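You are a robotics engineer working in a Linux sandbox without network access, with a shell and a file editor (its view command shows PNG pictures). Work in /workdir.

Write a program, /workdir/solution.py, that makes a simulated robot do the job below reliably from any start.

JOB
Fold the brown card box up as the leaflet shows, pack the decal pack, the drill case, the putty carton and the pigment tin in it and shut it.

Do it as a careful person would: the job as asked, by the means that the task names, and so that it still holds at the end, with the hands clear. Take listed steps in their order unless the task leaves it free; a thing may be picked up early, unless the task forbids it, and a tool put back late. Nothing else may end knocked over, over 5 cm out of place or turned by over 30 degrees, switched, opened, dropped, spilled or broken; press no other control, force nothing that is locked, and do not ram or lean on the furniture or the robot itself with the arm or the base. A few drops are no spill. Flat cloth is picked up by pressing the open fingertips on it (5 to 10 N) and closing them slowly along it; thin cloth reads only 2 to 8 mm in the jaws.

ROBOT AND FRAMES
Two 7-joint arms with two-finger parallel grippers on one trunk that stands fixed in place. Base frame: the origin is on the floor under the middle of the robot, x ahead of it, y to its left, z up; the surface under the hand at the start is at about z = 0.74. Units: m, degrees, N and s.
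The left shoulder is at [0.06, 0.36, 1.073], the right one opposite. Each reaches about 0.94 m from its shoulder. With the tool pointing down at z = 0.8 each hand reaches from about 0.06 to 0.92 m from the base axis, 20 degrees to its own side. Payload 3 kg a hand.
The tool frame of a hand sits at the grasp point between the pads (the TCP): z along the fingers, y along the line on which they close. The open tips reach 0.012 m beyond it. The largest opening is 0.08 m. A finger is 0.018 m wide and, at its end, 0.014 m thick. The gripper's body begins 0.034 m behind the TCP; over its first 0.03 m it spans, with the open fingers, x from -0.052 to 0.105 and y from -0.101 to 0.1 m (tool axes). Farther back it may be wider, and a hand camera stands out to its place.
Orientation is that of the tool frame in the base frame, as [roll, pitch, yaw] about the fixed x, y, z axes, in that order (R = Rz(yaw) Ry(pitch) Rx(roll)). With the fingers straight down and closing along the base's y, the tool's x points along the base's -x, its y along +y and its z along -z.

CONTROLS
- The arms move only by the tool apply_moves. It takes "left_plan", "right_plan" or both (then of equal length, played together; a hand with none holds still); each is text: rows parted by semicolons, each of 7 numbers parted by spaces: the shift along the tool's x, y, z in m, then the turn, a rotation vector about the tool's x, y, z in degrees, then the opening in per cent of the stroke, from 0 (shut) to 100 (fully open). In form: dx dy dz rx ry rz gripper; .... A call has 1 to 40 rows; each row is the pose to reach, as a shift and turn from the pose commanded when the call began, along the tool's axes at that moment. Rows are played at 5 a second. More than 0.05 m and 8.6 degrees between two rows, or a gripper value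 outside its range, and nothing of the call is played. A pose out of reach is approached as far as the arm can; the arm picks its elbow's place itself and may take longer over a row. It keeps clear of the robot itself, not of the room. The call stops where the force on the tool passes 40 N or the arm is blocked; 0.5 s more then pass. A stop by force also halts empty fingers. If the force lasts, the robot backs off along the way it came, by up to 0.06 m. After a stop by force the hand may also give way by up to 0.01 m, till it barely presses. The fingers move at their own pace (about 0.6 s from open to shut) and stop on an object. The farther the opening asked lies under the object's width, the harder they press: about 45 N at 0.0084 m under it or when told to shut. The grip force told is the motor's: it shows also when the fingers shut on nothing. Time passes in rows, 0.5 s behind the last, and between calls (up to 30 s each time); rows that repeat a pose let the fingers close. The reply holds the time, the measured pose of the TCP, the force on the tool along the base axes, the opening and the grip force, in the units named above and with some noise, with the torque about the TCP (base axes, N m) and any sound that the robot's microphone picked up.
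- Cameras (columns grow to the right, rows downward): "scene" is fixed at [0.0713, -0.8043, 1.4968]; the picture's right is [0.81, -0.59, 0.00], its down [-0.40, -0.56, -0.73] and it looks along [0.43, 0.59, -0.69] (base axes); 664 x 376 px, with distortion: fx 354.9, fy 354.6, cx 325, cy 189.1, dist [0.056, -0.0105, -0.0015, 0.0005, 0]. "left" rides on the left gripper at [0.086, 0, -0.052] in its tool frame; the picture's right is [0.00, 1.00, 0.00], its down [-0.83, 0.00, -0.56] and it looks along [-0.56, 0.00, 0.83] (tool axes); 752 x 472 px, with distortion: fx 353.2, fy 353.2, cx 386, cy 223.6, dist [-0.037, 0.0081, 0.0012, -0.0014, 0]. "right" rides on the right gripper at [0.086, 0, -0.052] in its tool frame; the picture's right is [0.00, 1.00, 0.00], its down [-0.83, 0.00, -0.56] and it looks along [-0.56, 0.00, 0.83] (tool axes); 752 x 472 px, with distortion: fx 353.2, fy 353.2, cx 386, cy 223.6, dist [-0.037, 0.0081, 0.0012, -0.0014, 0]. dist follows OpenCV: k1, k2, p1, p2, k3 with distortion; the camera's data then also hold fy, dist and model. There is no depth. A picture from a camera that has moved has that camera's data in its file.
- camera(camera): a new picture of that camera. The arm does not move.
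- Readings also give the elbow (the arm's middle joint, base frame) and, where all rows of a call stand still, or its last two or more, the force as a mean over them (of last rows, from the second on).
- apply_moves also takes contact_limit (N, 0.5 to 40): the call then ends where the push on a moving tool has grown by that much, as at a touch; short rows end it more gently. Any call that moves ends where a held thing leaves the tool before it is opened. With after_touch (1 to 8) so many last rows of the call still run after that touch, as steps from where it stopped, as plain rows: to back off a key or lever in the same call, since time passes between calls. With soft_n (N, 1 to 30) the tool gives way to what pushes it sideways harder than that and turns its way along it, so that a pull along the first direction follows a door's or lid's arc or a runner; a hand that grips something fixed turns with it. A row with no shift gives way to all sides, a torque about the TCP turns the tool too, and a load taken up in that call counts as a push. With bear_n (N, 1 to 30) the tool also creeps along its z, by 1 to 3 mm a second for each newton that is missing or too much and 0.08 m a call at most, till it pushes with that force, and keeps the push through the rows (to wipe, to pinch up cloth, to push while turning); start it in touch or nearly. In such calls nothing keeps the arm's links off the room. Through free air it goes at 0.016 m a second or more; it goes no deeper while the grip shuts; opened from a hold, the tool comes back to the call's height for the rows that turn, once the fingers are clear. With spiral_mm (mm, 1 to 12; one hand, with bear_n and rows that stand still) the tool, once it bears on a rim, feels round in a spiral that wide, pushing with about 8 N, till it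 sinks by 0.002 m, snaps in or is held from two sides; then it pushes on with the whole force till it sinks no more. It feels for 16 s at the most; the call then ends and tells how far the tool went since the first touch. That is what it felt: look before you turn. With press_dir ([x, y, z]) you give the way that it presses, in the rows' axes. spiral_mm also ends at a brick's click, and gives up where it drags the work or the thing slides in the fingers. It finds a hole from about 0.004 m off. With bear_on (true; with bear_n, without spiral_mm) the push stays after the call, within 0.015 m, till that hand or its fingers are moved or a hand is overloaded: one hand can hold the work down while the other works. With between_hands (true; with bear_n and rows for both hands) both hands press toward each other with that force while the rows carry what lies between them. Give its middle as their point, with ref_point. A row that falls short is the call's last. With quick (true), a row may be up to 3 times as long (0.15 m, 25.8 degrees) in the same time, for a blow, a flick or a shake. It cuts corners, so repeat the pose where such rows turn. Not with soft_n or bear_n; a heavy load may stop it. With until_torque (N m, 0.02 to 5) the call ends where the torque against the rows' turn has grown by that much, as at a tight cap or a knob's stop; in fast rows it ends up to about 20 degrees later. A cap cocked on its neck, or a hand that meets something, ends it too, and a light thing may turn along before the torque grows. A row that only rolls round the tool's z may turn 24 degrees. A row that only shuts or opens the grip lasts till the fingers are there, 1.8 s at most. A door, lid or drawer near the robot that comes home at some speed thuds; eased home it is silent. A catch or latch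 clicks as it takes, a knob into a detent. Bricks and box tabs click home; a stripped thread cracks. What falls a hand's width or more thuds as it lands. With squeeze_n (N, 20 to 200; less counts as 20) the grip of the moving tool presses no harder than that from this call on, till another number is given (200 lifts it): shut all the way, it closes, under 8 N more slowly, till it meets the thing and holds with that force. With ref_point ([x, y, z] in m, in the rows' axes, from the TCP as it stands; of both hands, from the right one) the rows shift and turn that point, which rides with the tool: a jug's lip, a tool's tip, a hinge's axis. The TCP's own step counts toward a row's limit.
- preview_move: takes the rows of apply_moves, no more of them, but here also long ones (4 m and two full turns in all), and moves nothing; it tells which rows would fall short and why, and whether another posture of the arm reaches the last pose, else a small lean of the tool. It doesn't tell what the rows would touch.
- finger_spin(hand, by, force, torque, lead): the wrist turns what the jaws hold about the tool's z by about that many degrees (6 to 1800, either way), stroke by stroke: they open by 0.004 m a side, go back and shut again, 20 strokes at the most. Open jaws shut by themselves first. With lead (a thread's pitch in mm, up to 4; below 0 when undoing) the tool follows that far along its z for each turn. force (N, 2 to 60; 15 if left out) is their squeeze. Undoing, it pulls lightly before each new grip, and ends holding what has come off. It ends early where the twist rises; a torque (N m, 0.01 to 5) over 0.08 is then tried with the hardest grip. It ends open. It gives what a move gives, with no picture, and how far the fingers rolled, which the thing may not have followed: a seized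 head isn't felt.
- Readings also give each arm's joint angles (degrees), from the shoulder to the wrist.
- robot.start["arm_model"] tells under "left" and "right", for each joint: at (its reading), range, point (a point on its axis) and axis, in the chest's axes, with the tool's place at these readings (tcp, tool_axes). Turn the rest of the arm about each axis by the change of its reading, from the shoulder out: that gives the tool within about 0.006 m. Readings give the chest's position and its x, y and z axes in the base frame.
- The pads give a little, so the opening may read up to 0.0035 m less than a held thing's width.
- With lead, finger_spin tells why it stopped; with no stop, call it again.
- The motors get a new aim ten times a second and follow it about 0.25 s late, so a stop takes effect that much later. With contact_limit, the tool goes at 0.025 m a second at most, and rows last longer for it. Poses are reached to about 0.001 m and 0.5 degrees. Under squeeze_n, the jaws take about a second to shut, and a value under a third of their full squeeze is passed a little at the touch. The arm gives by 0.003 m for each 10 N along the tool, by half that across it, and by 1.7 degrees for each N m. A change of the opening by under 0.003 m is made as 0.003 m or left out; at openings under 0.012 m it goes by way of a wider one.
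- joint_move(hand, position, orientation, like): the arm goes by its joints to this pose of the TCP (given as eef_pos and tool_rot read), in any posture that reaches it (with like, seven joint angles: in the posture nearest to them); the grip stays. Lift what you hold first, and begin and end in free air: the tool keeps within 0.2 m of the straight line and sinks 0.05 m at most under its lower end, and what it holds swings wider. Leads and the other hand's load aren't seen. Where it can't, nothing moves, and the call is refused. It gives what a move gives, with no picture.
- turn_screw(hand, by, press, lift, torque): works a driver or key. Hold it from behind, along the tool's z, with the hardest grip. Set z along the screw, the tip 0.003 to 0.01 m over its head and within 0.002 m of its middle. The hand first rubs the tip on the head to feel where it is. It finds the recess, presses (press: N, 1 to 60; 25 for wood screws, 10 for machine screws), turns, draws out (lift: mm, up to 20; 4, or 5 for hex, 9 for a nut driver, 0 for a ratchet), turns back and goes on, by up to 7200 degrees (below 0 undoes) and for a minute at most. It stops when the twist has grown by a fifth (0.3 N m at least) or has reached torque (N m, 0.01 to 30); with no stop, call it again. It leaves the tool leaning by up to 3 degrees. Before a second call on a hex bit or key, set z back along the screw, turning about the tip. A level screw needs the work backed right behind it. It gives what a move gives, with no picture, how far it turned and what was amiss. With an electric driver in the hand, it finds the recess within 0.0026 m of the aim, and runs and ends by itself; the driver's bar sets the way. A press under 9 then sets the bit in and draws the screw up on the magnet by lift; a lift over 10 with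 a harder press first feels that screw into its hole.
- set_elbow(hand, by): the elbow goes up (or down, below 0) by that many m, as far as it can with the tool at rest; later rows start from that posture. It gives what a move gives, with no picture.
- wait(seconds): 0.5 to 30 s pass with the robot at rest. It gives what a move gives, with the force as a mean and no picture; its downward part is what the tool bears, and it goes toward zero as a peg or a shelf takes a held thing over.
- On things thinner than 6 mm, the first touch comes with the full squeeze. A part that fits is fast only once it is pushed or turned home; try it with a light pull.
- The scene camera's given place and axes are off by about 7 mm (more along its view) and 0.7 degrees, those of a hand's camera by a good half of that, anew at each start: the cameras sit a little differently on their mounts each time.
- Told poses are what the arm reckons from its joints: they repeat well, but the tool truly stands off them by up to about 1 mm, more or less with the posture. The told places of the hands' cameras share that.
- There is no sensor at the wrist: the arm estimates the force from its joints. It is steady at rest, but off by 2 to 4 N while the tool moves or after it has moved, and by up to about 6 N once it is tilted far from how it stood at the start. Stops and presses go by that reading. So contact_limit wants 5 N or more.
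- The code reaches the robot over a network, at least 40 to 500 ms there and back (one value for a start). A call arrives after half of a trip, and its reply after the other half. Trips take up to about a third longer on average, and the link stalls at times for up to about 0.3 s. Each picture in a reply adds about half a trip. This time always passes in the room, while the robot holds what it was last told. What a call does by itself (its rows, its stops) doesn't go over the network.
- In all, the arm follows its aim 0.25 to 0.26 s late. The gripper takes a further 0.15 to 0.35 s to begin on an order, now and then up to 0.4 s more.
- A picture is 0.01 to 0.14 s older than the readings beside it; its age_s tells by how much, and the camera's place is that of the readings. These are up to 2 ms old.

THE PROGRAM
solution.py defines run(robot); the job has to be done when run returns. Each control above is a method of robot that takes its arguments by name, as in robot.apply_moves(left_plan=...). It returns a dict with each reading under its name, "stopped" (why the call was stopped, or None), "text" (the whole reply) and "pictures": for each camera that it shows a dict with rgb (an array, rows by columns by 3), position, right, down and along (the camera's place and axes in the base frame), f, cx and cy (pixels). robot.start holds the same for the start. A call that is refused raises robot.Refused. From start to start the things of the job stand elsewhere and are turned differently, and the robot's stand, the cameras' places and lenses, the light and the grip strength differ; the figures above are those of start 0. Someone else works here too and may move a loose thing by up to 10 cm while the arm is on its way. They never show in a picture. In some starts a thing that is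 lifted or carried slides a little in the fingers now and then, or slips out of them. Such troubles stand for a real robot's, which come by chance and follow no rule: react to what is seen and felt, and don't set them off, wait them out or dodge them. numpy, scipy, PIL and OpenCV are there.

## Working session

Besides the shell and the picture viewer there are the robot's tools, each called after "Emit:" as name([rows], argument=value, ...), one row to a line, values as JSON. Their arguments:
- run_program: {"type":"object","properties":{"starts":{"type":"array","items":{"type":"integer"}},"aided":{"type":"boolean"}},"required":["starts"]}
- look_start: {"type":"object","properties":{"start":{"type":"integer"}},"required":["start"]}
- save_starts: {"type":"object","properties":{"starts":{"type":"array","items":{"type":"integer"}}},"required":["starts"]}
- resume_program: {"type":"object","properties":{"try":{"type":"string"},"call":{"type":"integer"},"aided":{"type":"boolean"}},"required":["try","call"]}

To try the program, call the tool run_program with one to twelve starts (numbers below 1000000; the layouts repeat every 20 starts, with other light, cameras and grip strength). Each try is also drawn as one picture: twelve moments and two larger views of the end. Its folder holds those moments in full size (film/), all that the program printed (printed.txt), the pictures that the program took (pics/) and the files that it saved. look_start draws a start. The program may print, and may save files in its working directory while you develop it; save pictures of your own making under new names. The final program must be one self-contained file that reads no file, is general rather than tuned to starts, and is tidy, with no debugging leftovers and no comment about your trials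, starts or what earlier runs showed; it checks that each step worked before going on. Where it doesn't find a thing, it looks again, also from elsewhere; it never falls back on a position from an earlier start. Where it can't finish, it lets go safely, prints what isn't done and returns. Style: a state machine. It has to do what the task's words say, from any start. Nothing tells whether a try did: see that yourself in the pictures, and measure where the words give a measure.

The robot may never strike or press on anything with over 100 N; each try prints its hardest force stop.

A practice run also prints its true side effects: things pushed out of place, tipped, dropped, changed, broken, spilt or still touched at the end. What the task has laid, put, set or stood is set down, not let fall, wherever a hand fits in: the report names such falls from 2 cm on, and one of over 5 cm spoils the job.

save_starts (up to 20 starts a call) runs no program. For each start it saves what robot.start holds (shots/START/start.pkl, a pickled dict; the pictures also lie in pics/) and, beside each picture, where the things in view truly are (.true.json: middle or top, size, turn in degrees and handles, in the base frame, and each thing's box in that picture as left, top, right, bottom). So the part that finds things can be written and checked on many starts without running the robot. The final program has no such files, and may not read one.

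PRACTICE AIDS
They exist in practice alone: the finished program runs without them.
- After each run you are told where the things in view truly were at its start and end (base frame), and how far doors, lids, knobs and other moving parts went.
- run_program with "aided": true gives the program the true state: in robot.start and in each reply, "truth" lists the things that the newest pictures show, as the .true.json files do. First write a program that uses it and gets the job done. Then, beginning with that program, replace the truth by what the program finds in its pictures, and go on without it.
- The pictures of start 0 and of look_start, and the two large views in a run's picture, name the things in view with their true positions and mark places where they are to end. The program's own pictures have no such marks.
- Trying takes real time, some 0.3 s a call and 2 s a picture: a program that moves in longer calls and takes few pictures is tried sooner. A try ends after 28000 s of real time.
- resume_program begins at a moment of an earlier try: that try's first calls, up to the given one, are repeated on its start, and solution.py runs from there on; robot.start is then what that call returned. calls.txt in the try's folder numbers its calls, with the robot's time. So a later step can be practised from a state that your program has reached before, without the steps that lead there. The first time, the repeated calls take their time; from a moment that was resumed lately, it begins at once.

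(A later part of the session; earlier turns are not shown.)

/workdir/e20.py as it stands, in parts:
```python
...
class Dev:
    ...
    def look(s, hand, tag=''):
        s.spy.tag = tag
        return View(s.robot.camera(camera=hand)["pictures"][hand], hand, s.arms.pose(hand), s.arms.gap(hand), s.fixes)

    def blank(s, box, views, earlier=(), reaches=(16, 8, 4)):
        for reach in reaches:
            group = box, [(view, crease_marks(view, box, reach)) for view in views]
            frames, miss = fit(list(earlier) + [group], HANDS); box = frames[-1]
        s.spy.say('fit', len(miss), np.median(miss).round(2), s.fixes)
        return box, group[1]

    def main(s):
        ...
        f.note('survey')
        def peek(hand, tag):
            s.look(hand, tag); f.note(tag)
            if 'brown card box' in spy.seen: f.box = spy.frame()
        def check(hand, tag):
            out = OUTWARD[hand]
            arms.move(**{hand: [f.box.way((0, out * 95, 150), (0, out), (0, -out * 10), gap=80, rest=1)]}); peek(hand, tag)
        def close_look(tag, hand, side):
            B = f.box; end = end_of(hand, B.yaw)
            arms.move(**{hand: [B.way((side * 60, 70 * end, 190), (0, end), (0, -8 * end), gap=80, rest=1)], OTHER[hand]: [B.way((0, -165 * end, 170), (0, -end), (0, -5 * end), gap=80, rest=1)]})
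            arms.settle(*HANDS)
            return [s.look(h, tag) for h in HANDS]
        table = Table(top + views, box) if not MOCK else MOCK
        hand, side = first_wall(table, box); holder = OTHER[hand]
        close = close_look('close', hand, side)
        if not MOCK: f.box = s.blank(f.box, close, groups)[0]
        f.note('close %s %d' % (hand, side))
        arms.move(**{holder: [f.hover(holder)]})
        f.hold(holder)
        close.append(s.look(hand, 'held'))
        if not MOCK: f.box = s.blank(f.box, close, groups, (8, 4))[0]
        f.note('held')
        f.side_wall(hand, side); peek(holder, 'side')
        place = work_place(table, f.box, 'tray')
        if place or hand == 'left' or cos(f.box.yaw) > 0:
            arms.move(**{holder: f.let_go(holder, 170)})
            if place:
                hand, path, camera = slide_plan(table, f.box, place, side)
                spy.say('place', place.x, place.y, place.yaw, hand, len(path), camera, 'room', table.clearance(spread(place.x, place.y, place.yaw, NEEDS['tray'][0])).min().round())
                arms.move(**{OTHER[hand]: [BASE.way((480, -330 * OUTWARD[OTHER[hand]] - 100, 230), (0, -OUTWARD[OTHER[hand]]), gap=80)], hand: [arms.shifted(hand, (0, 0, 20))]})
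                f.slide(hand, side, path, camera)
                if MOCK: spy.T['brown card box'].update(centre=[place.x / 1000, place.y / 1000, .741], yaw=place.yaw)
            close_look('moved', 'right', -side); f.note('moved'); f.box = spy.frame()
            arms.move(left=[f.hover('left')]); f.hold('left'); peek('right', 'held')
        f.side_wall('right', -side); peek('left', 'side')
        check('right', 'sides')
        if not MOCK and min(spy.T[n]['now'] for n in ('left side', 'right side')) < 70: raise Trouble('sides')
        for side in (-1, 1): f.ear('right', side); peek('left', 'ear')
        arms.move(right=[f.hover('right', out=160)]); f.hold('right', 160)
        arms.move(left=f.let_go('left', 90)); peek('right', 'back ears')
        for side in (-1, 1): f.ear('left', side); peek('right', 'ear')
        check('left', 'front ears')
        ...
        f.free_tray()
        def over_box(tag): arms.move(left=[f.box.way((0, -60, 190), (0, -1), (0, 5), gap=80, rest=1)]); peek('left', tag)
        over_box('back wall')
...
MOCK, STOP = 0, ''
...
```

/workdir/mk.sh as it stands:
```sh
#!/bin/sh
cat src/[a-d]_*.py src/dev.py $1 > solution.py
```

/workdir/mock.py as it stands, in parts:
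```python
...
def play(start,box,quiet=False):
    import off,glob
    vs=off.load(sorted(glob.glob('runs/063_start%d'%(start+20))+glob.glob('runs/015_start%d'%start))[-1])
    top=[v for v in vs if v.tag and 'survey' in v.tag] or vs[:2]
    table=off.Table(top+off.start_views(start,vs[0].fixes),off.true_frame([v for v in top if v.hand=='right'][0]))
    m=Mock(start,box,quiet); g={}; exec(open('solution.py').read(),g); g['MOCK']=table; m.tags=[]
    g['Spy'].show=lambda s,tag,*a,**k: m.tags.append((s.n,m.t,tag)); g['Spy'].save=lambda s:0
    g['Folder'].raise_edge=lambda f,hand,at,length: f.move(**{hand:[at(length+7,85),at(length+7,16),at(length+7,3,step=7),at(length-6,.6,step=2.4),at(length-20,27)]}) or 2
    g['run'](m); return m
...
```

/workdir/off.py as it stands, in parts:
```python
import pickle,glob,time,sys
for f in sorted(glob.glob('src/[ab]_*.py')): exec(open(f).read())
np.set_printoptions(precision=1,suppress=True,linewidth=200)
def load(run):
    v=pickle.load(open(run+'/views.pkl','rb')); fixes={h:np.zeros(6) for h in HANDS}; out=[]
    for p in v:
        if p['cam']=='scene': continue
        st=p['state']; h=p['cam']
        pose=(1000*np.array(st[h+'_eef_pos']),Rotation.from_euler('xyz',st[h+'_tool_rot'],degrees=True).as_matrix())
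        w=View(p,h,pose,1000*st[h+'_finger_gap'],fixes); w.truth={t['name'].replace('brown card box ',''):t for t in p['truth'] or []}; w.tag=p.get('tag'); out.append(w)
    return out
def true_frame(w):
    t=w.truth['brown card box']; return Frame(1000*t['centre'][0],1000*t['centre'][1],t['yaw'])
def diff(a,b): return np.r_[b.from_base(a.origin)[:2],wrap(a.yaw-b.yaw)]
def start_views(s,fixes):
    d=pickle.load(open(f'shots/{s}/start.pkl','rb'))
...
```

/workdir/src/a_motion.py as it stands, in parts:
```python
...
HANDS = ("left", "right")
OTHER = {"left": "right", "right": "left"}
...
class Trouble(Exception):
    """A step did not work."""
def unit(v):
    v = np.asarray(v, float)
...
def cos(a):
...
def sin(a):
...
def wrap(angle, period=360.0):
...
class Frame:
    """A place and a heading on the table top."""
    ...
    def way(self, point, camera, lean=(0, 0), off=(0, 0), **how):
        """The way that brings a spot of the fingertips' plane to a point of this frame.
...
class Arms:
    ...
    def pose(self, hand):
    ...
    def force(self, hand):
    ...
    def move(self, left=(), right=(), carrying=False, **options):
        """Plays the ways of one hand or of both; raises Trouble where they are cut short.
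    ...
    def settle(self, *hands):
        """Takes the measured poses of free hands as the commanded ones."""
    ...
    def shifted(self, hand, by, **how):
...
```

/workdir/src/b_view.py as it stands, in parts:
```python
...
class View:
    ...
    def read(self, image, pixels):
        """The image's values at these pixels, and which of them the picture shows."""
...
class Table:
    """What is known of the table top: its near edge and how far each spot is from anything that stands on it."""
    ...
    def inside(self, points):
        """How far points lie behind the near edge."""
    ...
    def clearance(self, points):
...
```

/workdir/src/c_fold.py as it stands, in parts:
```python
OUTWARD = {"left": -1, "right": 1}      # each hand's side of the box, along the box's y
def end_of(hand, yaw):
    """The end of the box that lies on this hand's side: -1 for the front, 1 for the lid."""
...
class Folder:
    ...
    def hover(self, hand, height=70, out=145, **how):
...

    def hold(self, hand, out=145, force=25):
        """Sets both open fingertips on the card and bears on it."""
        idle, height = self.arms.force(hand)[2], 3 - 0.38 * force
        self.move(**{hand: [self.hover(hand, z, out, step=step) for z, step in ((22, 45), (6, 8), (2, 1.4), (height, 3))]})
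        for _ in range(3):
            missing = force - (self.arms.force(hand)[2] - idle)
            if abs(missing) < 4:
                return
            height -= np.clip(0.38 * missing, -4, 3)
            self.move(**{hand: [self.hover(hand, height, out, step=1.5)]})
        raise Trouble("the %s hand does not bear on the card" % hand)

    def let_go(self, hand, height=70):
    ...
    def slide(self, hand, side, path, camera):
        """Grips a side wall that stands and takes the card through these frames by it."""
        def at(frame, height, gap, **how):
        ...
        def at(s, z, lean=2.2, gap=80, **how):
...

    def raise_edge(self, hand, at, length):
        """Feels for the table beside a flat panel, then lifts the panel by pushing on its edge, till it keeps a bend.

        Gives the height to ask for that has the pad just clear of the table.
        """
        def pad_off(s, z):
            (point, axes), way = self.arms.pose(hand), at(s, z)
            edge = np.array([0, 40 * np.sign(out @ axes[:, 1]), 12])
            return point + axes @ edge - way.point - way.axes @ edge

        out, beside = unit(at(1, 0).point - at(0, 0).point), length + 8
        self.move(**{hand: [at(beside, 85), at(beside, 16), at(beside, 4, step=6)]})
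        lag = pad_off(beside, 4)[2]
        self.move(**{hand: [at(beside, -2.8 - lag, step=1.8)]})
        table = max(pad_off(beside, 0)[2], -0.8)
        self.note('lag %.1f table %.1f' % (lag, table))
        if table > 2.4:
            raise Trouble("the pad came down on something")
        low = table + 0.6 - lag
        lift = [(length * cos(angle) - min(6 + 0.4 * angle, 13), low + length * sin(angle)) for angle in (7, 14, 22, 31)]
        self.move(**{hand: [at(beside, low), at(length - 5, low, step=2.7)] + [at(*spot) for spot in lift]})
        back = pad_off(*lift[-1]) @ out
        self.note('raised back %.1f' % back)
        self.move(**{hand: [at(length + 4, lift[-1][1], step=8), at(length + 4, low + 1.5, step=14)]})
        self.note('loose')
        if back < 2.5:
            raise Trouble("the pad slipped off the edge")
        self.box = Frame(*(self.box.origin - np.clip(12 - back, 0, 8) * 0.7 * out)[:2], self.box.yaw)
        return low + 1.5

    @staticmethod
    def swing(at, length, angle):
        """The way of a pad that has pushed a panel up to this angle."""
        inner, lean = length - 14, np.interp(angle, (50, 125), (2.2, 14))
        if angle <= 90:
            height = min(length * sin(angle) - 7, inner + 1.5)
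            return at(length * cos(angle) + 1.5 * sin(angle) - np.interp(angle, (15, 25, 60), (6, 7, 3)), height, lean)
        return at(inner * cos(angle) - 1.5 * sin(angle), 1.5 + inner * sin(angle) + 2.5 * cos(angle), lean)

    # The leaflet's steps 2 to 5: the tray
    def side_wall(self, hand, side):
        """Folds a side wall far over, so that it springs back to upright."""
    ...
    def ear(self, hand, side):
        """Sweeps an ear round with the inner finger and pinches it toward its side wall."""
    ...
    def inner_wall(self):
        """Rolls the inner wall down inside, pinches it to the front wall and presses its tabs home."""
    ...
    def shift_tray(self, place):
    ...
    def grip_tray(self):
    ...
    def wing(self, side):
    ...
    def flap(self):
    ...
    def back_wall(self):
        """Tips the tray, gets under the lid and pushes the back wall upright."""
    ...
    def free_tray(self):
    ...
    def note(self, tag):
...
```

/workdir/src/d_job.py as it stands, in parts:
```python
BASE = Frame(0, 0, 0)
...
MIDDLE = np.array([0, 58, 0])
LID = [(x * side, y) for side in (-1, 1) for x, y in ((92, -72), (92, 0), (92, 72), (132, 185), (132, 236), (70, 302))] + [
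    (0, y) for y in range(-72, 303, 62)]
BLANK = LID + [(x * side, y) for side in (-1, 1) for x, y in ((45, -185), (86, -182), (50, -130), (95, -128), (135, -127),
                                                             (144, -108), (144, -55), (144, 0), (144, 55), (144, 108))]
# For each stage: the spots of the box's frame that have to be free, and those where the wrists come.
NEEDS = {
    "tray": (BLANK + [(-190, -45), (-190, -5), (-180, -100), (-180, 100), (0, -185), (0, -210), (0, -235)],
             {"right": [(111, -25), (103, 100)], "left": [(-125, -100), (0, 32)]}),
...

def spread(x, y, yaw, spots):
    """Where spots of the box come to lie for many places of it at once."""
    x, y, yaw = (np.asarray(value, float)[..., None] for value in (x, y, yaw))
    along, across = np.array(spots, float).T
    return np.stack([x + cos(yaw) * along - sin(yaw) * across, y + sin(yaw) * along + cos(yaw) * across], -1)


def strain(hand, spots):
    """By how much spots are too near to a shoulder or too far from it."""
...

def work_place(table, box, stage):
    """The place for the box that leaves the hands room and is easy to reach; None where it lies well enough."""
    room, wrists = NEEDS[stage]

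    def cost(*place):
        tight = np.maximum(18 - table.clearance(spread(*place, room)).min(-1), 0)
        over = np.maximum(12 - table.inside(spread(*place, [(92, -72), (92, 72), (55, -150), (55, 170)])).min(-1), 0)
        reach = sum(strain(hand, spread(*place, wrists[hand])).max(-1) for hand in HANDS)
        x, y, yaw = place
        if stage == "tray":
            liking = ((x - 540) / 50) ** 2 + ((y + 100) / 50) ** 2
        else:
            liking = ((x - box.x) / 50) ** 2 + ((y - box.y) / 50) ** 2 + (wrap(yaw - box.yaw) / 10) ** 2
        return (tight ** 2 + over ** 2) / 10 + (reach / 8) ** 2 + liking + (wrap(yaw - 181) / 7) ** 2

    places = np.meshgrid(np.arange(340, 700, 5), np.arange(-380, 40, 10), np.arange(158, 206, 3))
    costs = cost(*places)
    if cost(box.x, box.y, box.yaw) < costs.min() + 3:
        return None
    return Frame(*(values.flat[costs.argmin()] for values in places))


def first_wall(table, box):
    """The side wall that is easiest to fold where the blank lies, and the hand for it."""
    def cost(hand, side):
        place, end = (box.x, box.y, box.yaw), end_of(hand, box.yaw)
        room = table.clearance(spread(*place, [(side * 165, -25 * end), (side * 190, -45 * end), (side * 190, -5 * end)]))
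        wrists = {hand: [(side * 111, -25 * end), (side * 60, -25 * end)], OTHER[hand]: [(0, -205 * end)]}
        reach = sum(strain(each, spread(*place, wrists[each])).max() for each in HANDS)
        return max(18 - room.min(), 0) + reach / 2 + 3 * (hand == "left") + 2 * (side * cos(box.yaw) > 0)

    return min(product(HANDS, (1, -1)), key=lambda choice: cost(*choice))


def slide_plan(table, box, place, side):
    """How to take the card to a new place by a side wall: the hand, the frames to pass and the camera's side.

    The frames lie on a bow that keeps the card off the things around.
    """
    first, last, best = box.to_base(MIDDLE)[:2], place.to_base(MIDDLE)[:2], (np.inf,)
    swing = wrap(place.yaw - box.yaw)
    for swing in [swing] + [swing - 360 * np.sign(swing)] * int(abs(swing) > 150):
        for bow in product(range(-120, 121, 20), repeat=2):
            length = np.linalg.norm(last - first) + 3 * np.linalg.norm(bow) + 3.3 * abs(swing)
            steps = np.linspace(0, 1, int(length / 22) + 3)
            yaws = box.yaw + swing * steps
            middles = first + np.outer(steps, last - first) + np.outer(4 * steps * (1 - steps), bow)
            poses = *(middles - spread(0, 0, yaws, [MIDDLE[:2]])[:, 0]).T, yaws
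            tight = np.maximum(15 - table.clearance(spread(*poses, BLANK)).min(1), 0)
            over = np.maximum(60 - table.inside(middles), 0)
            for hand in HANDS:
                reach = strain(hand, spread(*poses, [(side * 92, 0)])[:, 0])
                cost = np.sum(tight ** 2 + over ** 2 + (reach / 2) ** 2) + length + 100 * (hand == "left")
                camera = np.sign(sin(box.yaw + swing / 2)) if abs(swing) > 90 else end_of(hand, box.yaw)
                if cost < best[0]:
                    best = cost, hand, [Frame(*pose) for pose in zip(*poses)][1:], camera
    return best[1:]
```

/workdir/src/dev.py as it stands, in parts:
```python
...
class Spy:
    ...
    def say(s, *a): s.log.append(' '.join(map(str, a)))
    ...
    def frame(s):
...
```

Emit:
run_program(starts=[20,21,23,38], aided=true)

```text
start 20: the program ran to its end; ended at 24 s after 15 calls; force stops 0; side effects: swap box inner is still touched; picture: runs/065_start20/film.png
truly, at the start (base frame, m): brown card box middle [0.416, -0.226, 0.741], turned 166.0 degrees; decal pack middle [0.406, 0.125, 0.756], turned -54.0 degrees; brown card box inside top [0.415, -0.227, 0.743], turned 166.0 degrees; drill case middle [0.383, 0.053, 0.756], turned -45.0 degrees; putty carton middle [0.464, 0.162, 0.757], turned -47.0 degrees; pigment tin middle [0.299, 0.068, 0.757], turned -50.0 degrees; brown card box left side middle [0.53, -0.255, 0.741], turned to -0.0 degrees (shut 90.0, open 0.0); folded blue t-shirt middle [0.687, 0.341, 0.771], turned -89.0 degrees; brown card box left front ear middle [0.554, -0.16, 0.741], turned to -0.0 degrees (shut 90.0, open 0.0); brown card box left back ear middle [0.506, -0.349, 0.741], turned to 0.0 degrees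 (shut 90.0, open 0.0); brown card box front wall middle [0.44, -0.13, 0.741], turned to -0.0 degrees (shut 90.0, open 0.0); brown card box back wall middle [0.392, -0.321, 0.741], turned to -0.0 degrees (shut 90.0, open 0.0); box leaflet middle [0.741, -0.312, 0.873], turned -81.0 degrees; brown card box wall top middle [0.447, -0.101, 0.741], turned to -0.0 degrees (shut 90.0, open 0.0); folded blue t-shirt middle [0.697, 0.345, 0.75], turned -91.0 degrees; brown card box inner wall middle [0.454, -0.073, 0.741], turned to -0.0 degrees (shut 90.0, open 0.0)
truly, at the end (base frame, m): brown card box middle [0.43, -0.227, 0.742], turned 169.0 degrees; brown card box inside top [0.429, -0.228, 0.743], turned 169.0 degrees; putty carton middle [0.464, 0.162, 0.757], turned -47.0 degrees; pigment tin middle [0.299, 0.068, 0.757], turned -50.0 degrees; brown card box wall top middle [0.455, -0.101, 0.741], turned to -0.5 degrees (shut 90.0, open 0.0); brown card box inner wall middle [0.46, -0.072, 0.741], turned to 0.7 degrees (shut 90.0, open 0.0); brown card box right side middle [0.314, -0.203, 0.744], turned to 5.6 degrees (shut 90.0, open 0.0); brown card box front wall middle [0.449, -0.13, 0.742], turned to -0.1 degrees (shut 90.0, open 0.0); brown card box right front ear middle [0.333, -0.108, 0.744], turned to 0.0 degrees (shut 90.0, open 0.0); brown card box left front ear middle [0.564, -0.154, 0.742], turned to 1.0 degrees (shut 90.0, open 0.0); brown card box right back ear middle [0.295, -0.299, 0.744], turned to 0.0 degrees (shut 90.0, open 0.0); brown card box back wall middle [0.41, -0.323, 0.742], turned to -0.1 degrees (shut 90.0, open 0.0); brown card box left side middle [0.545, -0.25, 0.742], turned to -0.0 degrees (shut 90.0, open 0.0); supplies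 board middle [0.394, 0.102, 0.744], turned -50.0 degrees; brown card box right lid wing middle [0.287, -0.396, 0.742], turned to 0.0 degrees (shut 90.0, open 0.0); brown card box lid middle [0.392, -0.414, 0.742], turned to 0.1 degrees (shut 90.0, open 0.0)
truly, parts that move: brown card box left side turns from 90 (shut) to 0 (open) degrees: -0 at the start, -0 to -0 on the way, -0 at the end; brown card box left front ear turns from 90 (shut) to 0 (open) degrees: -0 at the start, -0 to 1 on the way, 1 at the end; brown card box left back ear turns from 90 (shut) to 0 (open) degrees: 0 at the start, 0 to 0 on the way, 0 at the end; brown card box front wall turns from 90 (shut) to 0 (open) degrees: -0 at the start, -0.1 to -0 on the way, -0.1 at the end; brown card box back wall turns from 90 (shut) to 0 (open) degrees: -0 at the start, -0.1 to -0 on the way, -0.1 at the end; brown card box wall top turns from 90 (shut) to 0 (open) degrees: -0 at the start, -0.6 to -0 on the way, -0.5 at the end; brown card box inner wall turns from 90 (shut) to 0 (open) degrees: -0 at the start, -0 to 0.7 on the way, 0.7 at the end; brown card box right back ear turns from 90 (shut) to 0 (open) degrees: 0 at the start, 0 to 0 on the way, 0 at the end
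the pad slipped off the edge

start 21: the program ran to its end; ended at 28 s after 16 calls; force stops 0; side effects: swap box inner is still touched; picture: runs/065_start21/film.png
truly, at the start (base frame, m): brown card box middle [0.464, -0.259, 0.741], turned -153.0 degrees; decal pack middle [0.507, 0.065, 0.756], turned -101.0 degrees; brown card box inside top [0.465, -0.261, 0.743], turned -153.0 degrees; drill case middle [0.439, 0.033, 0.756], turned -92.0 degrees; putty carton middle [0.574, 0.047, 0.757], turned -94.0 degrees; pigment tin middle [0.392, 0.105, 0.757], turned -97.0 degrees; brown card box left back ear middle [0.613, -0.294, 0.741], turned to 0.0 degrees (shut 90.0, open 0.0); brown card box back wall middle [0.508, -0.347, 0.741], turned to -0.0 degrees (shut 90.0, open 0.0); brown card box left lid wing middle [0.646, -0.385, 0.741], turned to 0.0 degrees (shut 90.0, open 0.0); box leaflet middle [0.791, -0.256, 0.873], turned -83.0 degrees; brown card box lid middle [0.549, -0.43, 0.741], turned to 0.0 degrees (shut 90.0, open 0.0); brown card box left side middle [0.57, -0.206, 0.741], turned to -0.0 degrees (shut 90.0, open 0.0); brown card box lid flap middle [0.589, -0.509, 0.741], turned to 0.0 degrees (shut 90.0, open 0.0); brown card box right back ear middle [0.402, -0.399, 0.741], turned to 0.0 degrees (shut 90.0, open 0.0); brown card box right lid wing middle [0.455, -0.481, 0.741], turned to 0.0 degrees (shut 90.0, open 0.0); supplies board middle [0.482, 0.058, 0.744], turned -97.0 degrees
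truly, at the end (base frame, m): brown card box middle [0.47, -0.257, 0.742], turned -152.0 degrees; decal pack middle [0.507, 0.065, 0.756], turned -101.0 degrees; brown card box inside top [0.47, -0.259, 0.743], turned -152.0 degrees; putty carton middle [0.574, 0.047, 0.757], turned -94.0 degrees; pigment tin middle [0.392, 0.105, 0.757], turned -97.0 degrees; brown card box wall top middle [0.41, -0.144, 0.741], turned to -0.3 degrees (shut 90.0, open 0.0); brown card box inner wall middle [0.397, -0.118, 0.741], turned to 0.4 degrees (shut 90.0, open 0.0); brown card box right side middle [0.365, -0.312, 0.742], turned to 0.7 degrees (shut 90.0, open 0.0); brown card box front wall middle [0.424, -0.17, 0.741], turned to -0.0 degrees (shut 90.0, open 0.0); brown card box right front ear middle [0.32, -0.226, 0.742], turned to 0.0 degrees (shut 90.0, open 0.0); brown card box left front ear middle [0.529, -0.116, 0.742], turned to 0.0 degrees (shut 90.0, open 0.0); brown card box right back ear middle [0.41, -0.398, 0.742], turned to 0.0 degrees (shut 90.0, open 0.0); brown card box back wall middle [0.515, -0.344, 0.742], turned to 0.0 degrees (shut 90.0, open 0.0); brown card box left side middle [0.574, -0.203, 0.742], turned to 0.0 degrees (shut 90.0, open 0.0); supplies board middle [0.482, 0.058, 0.744], turned -97.0 degrees; brown card box right lid wing middle [0.465, -0.479, 0.741], turned to 0.0 degrees (shut 90.0, open 0.0)
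truly, parts that move: brown card box left back ear turns from 90 (shut) to 0 (open) degrees: 0 at the start, 0 to 0 on the way, 0 at the end; brown card box back wall turns from 90 (shut) to 0 (open) degrees: -0 at the start, -0 to -0 on the way, 0 at the end; brown card box left lid wing turns from 90 (shut) to 0 (open) degrees: 0 at the start, 0 to 0 on the way, 0 at the end; brown card box lid turns from 90 (shut) to 0 (open) degrees: 0 at the start, 0 to 0 on the way, 0 at the end; brown card box left side turns from 90 (shut) to 0 (open) degrees: -0 at the start, -0 to -0 on the way, 0 at the end; brown card box lid flap turns from 90 (shut) to 0 (open) degrees: 0 at the start, 0 to 0 on the way, 0 at the end; brown card box right back ear turns from 90 (shut) to 0 (open) degrees: 0 at the start, 0 to 0 on the way, 0 at the end; brown card box right lid wing turns from 90 (shut) to 0 (open) degrees: 0 at the start, 0 to 0 on the way, 0 at the end
the pad slipped off the edge

start 23: the program ran to its end; ended at 25 s after 13 calls; force stops 0; side effects: swap box lid is still touched; picture: runs/065_start23/film.png
truly, at the start (base frame, m): brown card box middle [0.437, -0.297, 0.741], turned -8.0 degrees; decal pack middle [0.392, 0.14, 0.756], turned 168.0 degrees; brown card box inside top [0.437, -0.295, 0.743], turned -8.0 degrees; drill case middle [0.362, 0.209, 0.756], turned 177.0 degrees; putty carton middle [0.373, 0.074, 0.757], turned 175.0 degrees; pigment tin middle [0.434, 0.254, 0.757], turned 172.0 degrees; supplies board middle [0.386, 0.165, 0.744], turned 172.0 degrees; box leaflet middle [0.8, -0.192, 0.873], turned -82.0 degrees; brown card box right back ear middle [0.568, -0.218, 0.741], turned to 0.0 degrees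 (shut 90.0, open 0.0); brown card box right side middle [0.553, -0.314, 0.741], turned to -0.0 degrees (shut 90.0, open 0.0); folded blue t-shirt middle [0.687, 0.341, 0.771], turned -89.0 degrees; brown card box right front ear middle [0.539, -0.411, 0.741], turned to -0.0 degrees (shut 90.0, open 0.0); brown card box right lid wing middle [0.571, -0.121, 0.741], turned to 0.0 degrees (shut 90.0, open 0.0); brown card box lid flap middle [0.478, -0.02, 0.741], turned to 0.0 degrees (shut 90.0, open 0.0); brown card box back wall middle [0.451, -0.2, 0.741], turned to -0.0 degrees (shut 90.0, open 0.0); folded blue t-shirt middle [0.697, 0.345, 0.75], turned -91.0 degrees
truly, at the end (base frame, m): brown card box middle [0.437, -0.298, 0.742], turned -8.0 degrees; brown card box inside top [0.437, -0.296, 0.743], turned -8.0 degrees; brown card box back wall middle [0.452, -0.2, 0.741], turned to -0.1 degrees (shut 90.0, open 0.0); brown card box lid middle [0.465, -0.108, 0.741], turned to 0.1 degrees (shut 90.0, open 0.0); brown card box left side middle [0.32, -0.28, 0.741], turned to 0.0 degrees (shut 90.0, open 0.0); brown card box left back ear middle [0.335, -0.184, 0.742], turned to 0.0 degrees (shut 90.0, open 0.0); brown card box right lid wing middle [0.572, -0.121, 0.742], turned to 0.2 degrees (shut 90.0, open 0.0); brown card box left lid wing middle [0.36, -0.09, 0.742], turned to 0.2 degrees (shut 90.0, open 0.0); brown card box right back ear middle [0.568, -0.219, 0.742], turned to -0.0 degrees (shut 90.0, open 0.0); brown card box left front ear middle [0.306, -0.377, 0.742], turned to 0.0 degrees (shut 90.0, open 0.0); brown card box front wall middle [0.423, -0.395, 0.742], turned to 0.0 degrees (shut 90.0, open 0.0); brown card box right side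 middle [0.554, -0.315, 0.742], turned to -0.0 degrees (shut 90.0, open 0.0); brown card box wall top middle [0.418, -0.424, 0.742], turned to -0.0 degrees (shut 90.0, open 0.0); brown card box inner wall middle [0.414, -0.453, 0.742], turned to -0.0 degrees (shut 90.0, open 0.0); brown card box right front ear middle [0.539, -0.412, 0.742], turned to -0.0 degrees (shut 90.0, open 0.0); supplies board middle [0.386, 0.165, 0.744], turned 172.0 degrees
truly, parts that move: brown card box right back ear turns from 90 (shut) to 0 (open) degrees: 0 at the start, 0 to 0 on the way, -0 at the end; brown card box right side turns from 90 (shut) to 0 (open) degrees: -0 at the start, -0 to -0 on the way, -0 at the end; brown card box right front ear turns from 90 (shut) to 0 (open) degrees: -0 at the start, -0 to -0 on the way, -0 at the end; brown card box right lid wing turns from 90 (shut) to 0 (open) degrees: 0 at the start, 0 to 0.2 on the way, 0.2 at the end; brown card box lid flap turns from 90 (shut) to 0 (open) degrees: 0 at the start, 0 to 0 on the way, 0 at the end; brown card box back wall turns from 90 (shut) to 0 (open) degrees: -0 at the start, -0.1 to -0 on the way, -0.1 at the end; brown card box lid turns from 90 (shut) to 0 (open) degrees: 0 at the start, 0 to 0.1 on the way, 0.1 at the end; brown card box left lid wing turns from 90 (shut) to 0 (open) degrees: 0 at the start, 0 to 0.2 on the way, 0.2 at the end
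a move ended early (out of reach)

start 38: the program ran to its end; ended at 27 s after 16 calls; force stops 0; side effects: swap box lid is still touched; picture: runs/065_start38/film.png
truly, at the start (base frame, m): brown card box middle [0.689, -0.217, 0.741], turned 145.0 degrees; decal pack middle [0.635, 0.142, 0.756], turned 171.0 degrees; brown card box inside top [0.688, -0.218, 0.743], turned 145.0 degrees; drill case middle [0.6, 0.209, 0.756], turned -180.0 degrees; putty carton middle [0.619, 0.075, 0.757], turned 178.0 degrees; pigment tin middle [0.67, 0.259, 0.757], turned 175.0 degrees; supplies board middle [0.627, 0.167, 0.744], turned 175.0 degrees; brown card box right back ear middle [0.537, -0.229, 0.741], turned to 0.0 degrees (shut 90.0, open 0.0); brown card box right side middle [0.593, -0.149, 0.741], turned to 0.0 degrees (shut 90.0, open 0.0); brown card box back wall middle [0.633, -0.297, 0.741], turned to -0.0 degrees (shut 90.0, open 0.0); brown card box right lid wing middle [0.49, -0.314, 0.741], turned to 0.0 degrees (shut 90.0, open 0.0); brown card box right front ear middle [0.649, -0.069, 0.741], turned to -0.0 degrees (shut 90.0, open 0.0); brown card box lid middle [0.579, -0.373, 0.741], turned to -0.0 degrees (shut 90.0, open 0.0); brown card box front wall middle [0.746, -0.137, 0.741], turned to -0.0 degrees (shut 90.0, open 0.0); brown card box wall top middle [0.763, -0.112, 0.741], turned to -0.0 degrees (shut 90.0, open 0.0); brown card box left back ear middle [0.73, -0.365, 0.741], turned to 0.0 degrees (shut 90.0, open 0.0)
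truly, at the end (base frame, m): brown card box middle [0.697, -0.223, 0.742], turned 143.0 degrees; brown card box inside top [0.696, -0.225, 0.743], turned 143.0 degrees; brown card box right side middle [0.602, -0.153, 0.742], turned to -0.1 degrees (shut 90.0, open 0.0); brown card box back wall middle [0.638, -0.302, 0.742], turned to -0.1 degrees (shut 90.0, open 0.0); brown card box lid middle [0.583, -0.377, 0.741], turned to 0.2 degrees (shut 90.0, open 0.0); brown card box right back ear middle [0.544, -0.231, 0.742], turned to 0.1 degrees (shut 90.0, open 0.0); brown card box left lid wing middle [0.667, -0.443, 0.742], turned to 0.2 degrees (shut 90.0, open 0.0); brown card box right lid wing middle [0.495, -0.315, 0.742], turned to 0.3 degrees (shut 90.0, open 0.0); brown card box left back ear middle [0.733, -0.372, 0.742], turned to 0.1 degrees (shut 90.0, open 0.0); brown card box right front ear middle [0.661, -0.075, 0.742], turned to -0.0 degrees (shut 90.0, open 0.0); brown card box lid flap middle [0.53, -0.448, 0.742], turned to 0.0 degrees (shut 90.0, open 0.0); brown card box front wall middle [0.756, -0.144, 0.742], turned to -0.2 degrees (shut 90.0, open 0.0); brown card box left side middle [0.792, -0.294, 0.742], turned to 0.0 degrees (shut 90.0, open 0.0); brown card box wall top middle [0.774, -0.12, 0.742], turned to -0.0 degrees (shut 90.0, open 0.0); brown card box inner wall middle [0.791, -0.097, 0.742], turned to -0.0 degrees (shut 90.0, open 0.0); brown card box left front ear middle [0.85, -0.216, 0.742], turned to -0.0 degrees (shut 90.0, open 0.0)
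truly, parts that move: brown card box right back ear turns from 90 (shut) to 0 (open) degrees: 0 at the start, 0 to 0.1 on the way, 0.1 at the end; brown card box right side turns from 90 (shut) to 0 (open) degrees: 0 at the start, -0.1 to 0 on the way, -0.1 at the end; brown card box back wall turns from 90 (shut) to 0 (open) degrees: -0 at the start, -0.1 to -0 on the way, -0.1 at the end; brown card box right lid wing turns from 90 (shut) to 0 (open) degrees: 0 at the start, 0 to 0.3 on the way, 0.3 at the end; brown card box right front ear turns from 90 (shut) to 0 (open) degrees: -0 at the start, -0 to -0 on the way, -0 at the end; brown card box lid turns from 90 (shut) to 0 (open) degrees: -0 at the start, -0 to 0.2 on the way, 0.2 at the end; brown card box front wall turns from 90 (shut) to 0 (open) degrees: -0 at the start, -0.2 to -0 on the way, -0.2 at the end; brown card box wall top turns from 90 (shut) to 0 (open) degrees: -0 at the start, -0 to -0 on the way, -0 at the end
the pad slipped off the edge
```

```bash
cd /workdir; cat > lg.sh <<'E'
#!/bin/sh
# lg.sh RUN START [tail]
grep -v ^fit runs/$1_start$2/log.txt | sed 's/ (the readings are from.*//; s/the force on the tool passed its limit at//' | cut -c1-200 | tail -${3:-200}
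E
chmod +x lg.sh; for k in 20 21 23 38; do echo == $k; ./lg.sh 065 $k 9; done
```

```text
== 20
coarse 0.9492295
#3 2s survey l[-39 -419 459] g80 F[1 -1 1] r[-139 -31 459] g80 F[-2 1 -1] | box [-2.2 -0.2 0.4] 
#6 11s close right 1 l[4 -165 171] g80 F[-2 -2 0] r[65 70 191] g80 F[0 0 0] | box [1.8 -1.5 0.3] 
#9 15s held l[-1 -136 6] g80 F[7 -6 24]
#11 20s lag 0.6 table 0.4 r[113 -25 2] g79 F[-4 0 16]
#12 22s raised back -0.2 l[-6 -137 6] g79 F[-7 -4 19] r[84 -25 29] g80 F[1 0 -1] S+=6 | box [-11.7 -5.2 3. ] 
#13 24s loose r[109 -25 4] g80 F[0 -1 1]
the pad slipped off the edge
#13 24s trouble
== 21
coarse 0.9595896
#3 2s survey l[-276 -344 460] g80 F[-1 1 -2] r[-97 15 460] g80 F[2 0 0] | box [-3.2 -0.1 0.6] 
#6 12s close right 1 l[6 -166 171] g80 F[-1 -1 1] r[65 69 191] g80 F[2 0 0] | box [1.2 0.5 0.3] 
#10 17s held l[0 -136 5] g80 F[0 -11 25]
#12 23s lag -0.3 table 0.8 r[112 -26 2] g80 F[2 -2 9]
#13 26s raised back -0.6 l[-3 -134 5] g80 F[-6 -6 22] r[83 -25 31] g80 F[0 -1 2] | box [-5.1 1.3 1.3] 
#14 27s loose r[108 -25 4] g80 F[1 -2 1]
the pad slipped off the edge
#14 27s trouble
== 23
coarse 0.9829462
#3 2s survey l[49 485 460] g80 F[-1 1 1] r[108 89 460] g80 F[-1 1 0] | box [1.4 5.5 0.5] 
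#6 12s close right -1 l[-3 159 169] g80 F[0 0 1] r[-60 -75 191] g80 F[0 0 0] | box [0.3 0.3 0.3] 
#10 18s held l[1 137 5] g80 F[-8 7 24]
   >> 11 ['right hand out of reach, approached as far as the arm can: row 6 (row 6: the arm would meet the other arm; short by 0.023 m and 0.']
a move ended early (out of reach)
#11 24s trouble r[-113 25 40] g80 F[0 0 -1]
== 38
coarse 0.892005
#3 2s survey l[337 -239 460] g80 F[0 -2 -1] r[105 88 460] g80 F[1 -1 -2] | box [3.5 -0.8 0.4] 
#6 12s close left 1 l[58 -70 189] g80 F[1 0 -1] r[-1 165 170] g80 F[-1 -1 0] | box [1.2 -0.7 -0.1] 
#10 17s held r[1 136 5] g80 F[7 3 25]
#12 22s lag 0.4 table 1.5 l[113 25 3] g80 F[2 -1 6]
#13 24s raised back 1.0 l[85 25 32] g80 F[1 -1 -2] r[-5 136 5] g80 F[-7 0 21] | box [-8.5 -0.4 -1.5] 
#14 26s loose l[109 26 5] g80 F[0 -1 0]
the pad slipped off the edge
#14 26s trouble
```

```bash
cd /workdir && python - <<'E'
s=open('src/c_fold.py').read()
i=s.index('    def raise_edge'); j=s.index('    @staticmethod\n    def swing')
s=s[:i]+'''    def raise_edge(self, hand, at, length):
        """Holds the card down with the inner finger and lifts a flat panel by its edge, till it keeps a bend.

        Gives the height to ask for that has the pad clear of the table.
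        """
        def pad_off(s, z):
            (point, axes), way = self.arms.pose(hand), at(s, z)
            edge = np.array([0, np.sign(out @ axes[:, 1]), 0])
            return point + axes @ (edge * self.arms.gap(hand) / 2 + (0, 0, 12)) - way.point - way.axes @ (edge * 40 + (0, 0, 12))

        out, beside = unit(at(1, 0).point - at(0, 0).point), length + 8
        self.move(**{hand: [at(beside, 85), at(beside, 16), at(beside, 4, 3, step=6)]})
        lag, idle = pad_off(beside, 4)[2], self.arms.force(hand)[2]
        self.move(**{hand: [at(beside, -2.8 - lag, 3, step=1.8)]})
        table = max(pad_off(beside, 0)[2], -0.8)
        self.note('lag %.1f table %.1f' % (lag, table))
        if table > 2.6:
            raise Trouble("the pad came down on something")
        clear = table + 0.6 - lag
        low = clear - 7
        self.move(**{hand: [at(beside, clear), at(length - 3, clear, step=2.8), at(length - 3, low, 0.8, step=2.4)]})
        self.note('pressed pad %.1f %.1f' % (pad_off(length, table) @ out, pad_off(length, table)[2]))
        edge = length + np.clip(pad_off(length, table) @ out + 0.5, -3, 3)
        low -= np.clip(0.4 * (17 - self.arms.force(hand)[2] + idle), -2, 3)
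        ways = [at(edge - 4.5, low, 0.8, 76.5, rest=2)]
        for angle, gap in ((2, 76.5), (5, 73), (8, 73), (12, 69.5), (16, 69.5), (20, 66), (25, 66), (30, 66), (35, 66)):
            height = length * sin(angle)
            lean = 0.8 - np.degrees(np.arcsin(height / (gap + 14)))
            ways.append(at(edge - length * (1 - cos(angle)) - 5.5, low + height + angle / 20, lean, gap))
        self.move(**{hand: ways})
        self.note('raised back %.1f' % (pad_off(edge - length * (1 - cos(35)) - 5.5, 0) @ out))
        self.move(**{hand: [at(length * cos(35) - 3, height + 3, lean + 6, 66), at(length - 2, height + 3, lean + 14, 66),
                            at(length + 6, height - 4, 2.2), at(length + 6, clear + 1.5, step=14)]})
        self.note('loose')
        return clear + 1.5

'''+s[j:]
s=s.replace("def hold(self, hand, out=145, force=25)","def hold(self, hand, out=145, force=27)")
open('src/c_fold.py','w').write(s)

s=open('src/d_job.py').read()
i=s.index('# For each stage'); j=s.index('def spread')
s=s[:i]+'''

def needs(step, side):
    """The spots of the box's frame that have to be free for a step, and those over which each wrist comes."""
    tray = LID + [(x, -170) for x in (-90, 0, 90)]
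    if step == "side wall":
        return BLANK + [(side * 190, -45), (side * 190, -5)], {"right": [(side * 118, -25)], "left": [(0, -205)]}
    if step == "back ear":
        return STRIP + [(side * 205, 100)], {"right": [(side * 135, 100)], "left": [(0, -205)]}
    if step == "front ear":
        return STRIP + [(side * 205, -100)], {"right": [(0, 220)], "left": [(side * 130, -100)]}
    if step in ("front wall", "inner wall"):
        return STRIP + [(0, -210)], {"right": [(0, 220)], "left": [(0, 32)]}
    if step == "wing":
        return tray + [(side * 200, 195), (side * 200, 235)], {"right": [(side * 170, 215), (0, 215)], "left": [(0, -60)]}
    return tray + [(0, 380)], {"right": [(0, 215), (0, 400)], "left": [(-50, 0), (0, -220)]}


'''+s[j:]
i=s.index('LID = '); j=s.index('\n\ndef needs')
s=s[:i]+'''LID = [(x * side, y) for side in (-1, 1) for x, y in ((92, -72), (92, 0), (92, 72), (132, 185), (132, 236), (70, 302))] + [
    (0, y) for y in range(-72, 303, 62)]
STRIP = LID + [(x * side, y) for side in (-1, 1) for x, y in ((45, -185), (86, -182), (50, -130), (105, -128), (15, -232))]
BLANK = STRIP + [(x * side, y) for side in (-1, 1) for x, y in ((135, -127), (144, -108), (144, -55), (144, 0), (144, 55), (144, 108))]
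STEPS = [("side wall", 1), ("side wall", -1), ("back ear", -1), ("back ear", 1), ("front ear", 1), ("front ear", -1),
         ("front wall", 0), ("inner wall", 0), ("wing", 1), ("wing", -1), ("flap", 0), ("back wall", 0)]
'''+s[j:]
i=s.index('def work_place'); j=s.index('def first_wall')
s=s[:i]+'''def work_place(table, box, steps):
    """A place for the box that suits the first of these steps and, less so, the next; None where it lies well enough."""
    def cost(step, *place):
        room, wrists = needs(*step)
        tight = np.maximum(18 - table.clearance(spread(*place, room)).min(-1), 0)
        over = np.maximum(12 - table.inside(spread(*place, [(92, -72), (92, 72), (55, -150), (55, 170)])).min(-1), 0)
        reach = sum(strain(hand, spread(*place, wrists[hand])).max(-1) for hand in HANDS)
        return (tight ** 2 + over ** 2) / 10 + (reach / 6) ** 2 + (wrap(place[2] - 183) / 13) ** 4

    x, y, yaw = places = np.meshgrid(np.arange(340, 700, 5), np.arange(-380, 40, 10), np.arange(162, 205, 3))
    first = cost(steps[0], *places)
    if cost(steps[0], box.x, box.y, box.yaw) < first.min() + 4:
        return None
    costs = 3 * first + sum(np.minimum(cost(step, *places), 6) for step in steps[1:5])
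    costs += (np.hypot(x - box.x, y - box.y) / 120) ** 2 + (np.hypot(x - 530, y + 130) / 120) ** 2 + ((yaw - 182) / 12) ** 2
    return Frame(*(values.flat[costs.argmin()] for values in places))


'''+s[j:]
s=s.replace("wrists = {hand: [(side * 111, -25 * end), (side * 60, -25 * end)]","wrists = {hand: [(side * 125, -25 * end), (side * 60, -25 * end)]")
s=s.replace("def slide_plan(table, box, place, side):","def slide_plan(table, box, place, sides):")
s=s.replace("spread(*poses, BLANK)).min(1), 0)\n            over = np.maximum(60","spread(*poses, outline)).min(1), 0)\n            over = np.maximum(60")
s=s.replace("    swing = wrap(place.yaw - box.yaw)\n","    swing = wrap(place.yaw - box.yaw)\n    outline = [(x, y) for x, y in BLANK if y > -200 and not (y < 130 and abs(x) > 110 and np.sign(x) in sides)]\n")
s=s.replace("            for hand in HANDS:\n                reach = strain(hand, spread(*poses, [(side * 92, 0)])[:, 0])","            for hand, side in product(HANDS, sides):\n                reach = strain(hand, spread(*poses, [(side * 92, 0)])[:, 0])")
s=s.replace('+ length + 100 * (hand == "left")','+ length + 100 * (hand == "left") - side')
s=s.replace("best = cost, hand, [Frame","best = cost, hand, side, [Frame").replace("the hand, the frames to pass and the camera's side","the hand, the wall, the frames to pass and the camera's side")
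open('src/d_job.py','w').write(s)
E
cat > t7.py <<'E'
from off import *
for f in ('src/c_fold.py','src/d_job.py'): exec(open(f).read())
runs=['runs/063_start%d'%k for k in (20,21,22,23,29,38)]+['runs/015_start%d'%k for k in (4,5,6,7,8)]
for run in runs:
    vs=load(run); k=int(run.split('start')[1])
    top=[v for v in vs if v.tag and 'survey' in v.tag] or vs[:2]
    st=[v for v in vs if v.tag and v.tag.startswith('0 ')] or start_views(k,vs[0].fixes)
    box=true_frame([v for v in top if v.hand=='right'][0]); table=Table(top+st,box); t=time.time()
    h,side=first_wall(table,box); steps=[('side wall',-side)]+STEPS[2:]
    o='%d %s %s%d:'%(k,np.int32([box.x,box.y,box.yaw]),h[0],side)
    for i,step in enumerate(steps):
        p=work_place(table,box,steps[i:])
        if p: box=p; o+=' %s%d→%s'%(step[0].replace(' ','')[:6],step[1],np.int32([p.x,p.y,p.yaw]))
        room,w=needs(*step); P=box.x,box.y,box.yaw
        r=table.clearance(spread(*P,room)).min(); q=max(strain(h,spread(*P,w[h])).max() for h in HANDS)
        if r<11 or q>10: o+=' (%s%d room %d strain %d)'%(*step,r,q)
    print(o.replace('  ',' ').replace('[ ','['),round(time.time()-t,1))
E
python t7.py
```

```text
20 [416 -226 166] r1: sidewa-1→[420 -370 192] frontw0→[405 -290 192] 2.0
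21 [464 -259 -153] r1: sidewa-1→[470 -280 186] frontw0→[435 -270 189] 1.7
22 [481 -178 160] r1: sidewa-1→[500 -160 183] 1.4
23 [437 -297  -8] r1: sidewa-1→[475 -240 183] 1.3
29 [402 -30 -156] r1: sidewa-1→[420 -70 183] wing1→[430 -280 189] 1.8
38 [689 -217 145] l1: sidewa-1→[610 -200 180] fronte-1→[615 -190 198] frontw0→[595 -190 180] (front wall0 room 7 strain 25) (inner wall0 room 7 strain 25) flap0→[600 -140 180] 2.1
4 [448 -187 165] r1: sidewa-1→[455 -290 189] frontw0→[470 -240 186] 2.0
5 [502 -159 161] r1: sidewa-1→[480 -220 183] (wing1 room 69 strain 10) 1.5
6 [510 -171 -178] r1: sidewa-1→[490 -230 183] 1.4
7 [478 -149 -168] r1: backea-1→[470 -190 183] wing1→[505 -160 183] 1.7
8 [523 -211 -160] r1: backea-1→[505 -180 183] 1.3
```

```bash
cd /workdir && python - <<'E'
s=open('src/d_job.py').read()
s=s.replace(", (105, -128), (15, -232))]",", (105, -128))]").replace("BLANK + [(side * 190, -45), (side * 190, -5)]","BLANK + [(side * 190, -45), (side * 190, -5), (0, -232)]").replace("STRIP + [(side * 205, 100)]","STRIP + [(side * 205, 100), (0, -232)]")
s=s.replace("if y > -200 and not (","if not (")
open('src/d_job.py','w').write(s)
s=open('e20.py').read()
i=s.index("        def peek(hand, tag):"); j=s.index("        def over_box(tag)")
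s=s[:i]+'''        def peek(hand, tag):
            s.look(hand, tag); f.note(tag)
            if 'brown card box' in spy.seen: f.box = spy.frame()
        def looking(hand, x=0):
            end = end_of(hand, f.box.yaw)
            return f.box.way((x, 70 * end, 190), (0, end), (0, -8 * end), gap=80, rest=1)
        def close_look(tag, hand, side):
            B = f.box; end = end_of(hand, B.yaw)
            arms.move(**{hand: [looking(hand, side * 50)], OTHER[hand]: [B.way((0, -165 * end, 170), (0, -end), (0, -5 * end), gap=80, rest=1)]})
            arms.settle(*HANDS)
            return [s.look(h, tag) for h in HANDS]
        table = Table(top + views, box) if not MOCK else MOCK
        hand, side = first_wall(table, box); holder = OTHER[hand]
        close = close_look('close', hand, side)
        if not MOCK: f.box = s.blank(f.box, close, groups)[0]
        f.note('close %s %d' % (hand, side))
        arms.move(**{holder: [f.hover(holder)]})
        f.hold(holder)
        close.append(s.look(hand, 'held'))
        if not MOCK: f.box = s.blank(f.box, close, groups, (8, 4))[0]
        f.note('held')
        def again(action, name, least, looker):
            for _ in range(3):
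                try: action()
                except Trouble as e:
                    spy.say(e); arms.move(**{OTHER[looker]: [arms.shifted(OTHER[looker], (0, 0, 70), step=15)]})
                peek(looker, name)
                if MOCK or spy.T[name]['now'] > least: return
            raise Trouble(name)
        LR = {1: 'right', -1: 'left'}
        again(lambda: f.side_wall(hand, side), LR[side] + ' side', 70, holder)
        steps, up = [('side wall', -side)] + STEPS[2:], [side]
        if hand == 'left': arms.move(**{holder: f.let_go(holder, 170)}); holder = None
        for k, (name, side) in enumerate(steps):
            if name == STOP: return
            place = work_place(table, f.box, steps[k:]) if name != 'inner wall' else None
            if place: spy.say('place', name, place.x, place.y, place.yaw)
            if k >= 7:
                if holder:
                    f.grip_tray(); arms.move(right=f.let_go('right', 90)); holder = None
                if place: f.shift_tray(place)
                if name == 'wing': f.wing(side)
                elif name == 'flap': f.flap()
                else: f.back_wall(); break
                arms.move(right=[f.box.way((0, 250, 150), (0, 1), (0, -10), gap=80, rest=1)]); s.look('right', name); f.note(name)
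                continue
            worker = 'right' if k < 3 else 'left'
            if place:
                if holder: arms.move(**{holder: f.let_go(holder, 170)}); holder = None
                hand, wall, path, camera = slide_plan(table, f.box, place, up)
                spy.say(hand, wall, len(path), camera)
                arms.move(**{OTHER[hand]: [BASE.way((480, -330 * OUTWARD[OTHER[hand]] - 100, 230), (0, -OUTWARD[OTHER[hand]]), gap=80)], hand: [arms.shifted(hand, (0, 0, 20))]})
                f.slide(hand, wall, path, camera)
                if MOCK: spy.T['brown card box'].update(centre=[place.x / 1000, place.y / 1000, .741], yaw=place.yaw)
            if not holder:
                close_look('moved', worker, side); f.note('moved'); f.box = spy.frame()
            if holder != OTHER[worker]:
                out = 145 if worker == 'right' else 160
                arms.move(**{OTHER[worker]: [f.hover(OTHER[worker], 90, out)]}); f.hold(OTHER[worker], out)
                arms.move(**{worker: (f.let_go(worker, 90) if holder else []) + [looking(worker)]})
                holder = OTHER[worker]; peek(worker, 'held')
            if name == 'side wall': again(lambda: f.side_wall('right', side), LR[side] + ' side', 70, holder); up.append(side)
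            elif name.endswith('ear'): again(lambda: f.ear(worker, side), LR[side] + ' ' + name, 75, holder)
            elif name == 'front wall': again(f.front_wall, 'front wall', 20, holder)
            else:
                if f.inner_wall() < 2 and not MOCK: raise Trouble('no click')
                peek('right', 'inner wall')
            if k in (0, 2, 4, 5, 6):
                arms.move(**{worker: [looking(worker)]}); peek(worker, 'after ' + name)
        f.free_tray()
'''+s[j:]
open('e20.py','w').write(s)
E
./mk.sh e20.py; for k in 18 0 3; do python mock.py $k; done
```

```text
18 401 #163 set: ik9 ; #167 packed: ik6 
0 380 #78 rolled: l-32 ; #80 front wall: l-23 ; #99 held: l-61 
3 365 
```

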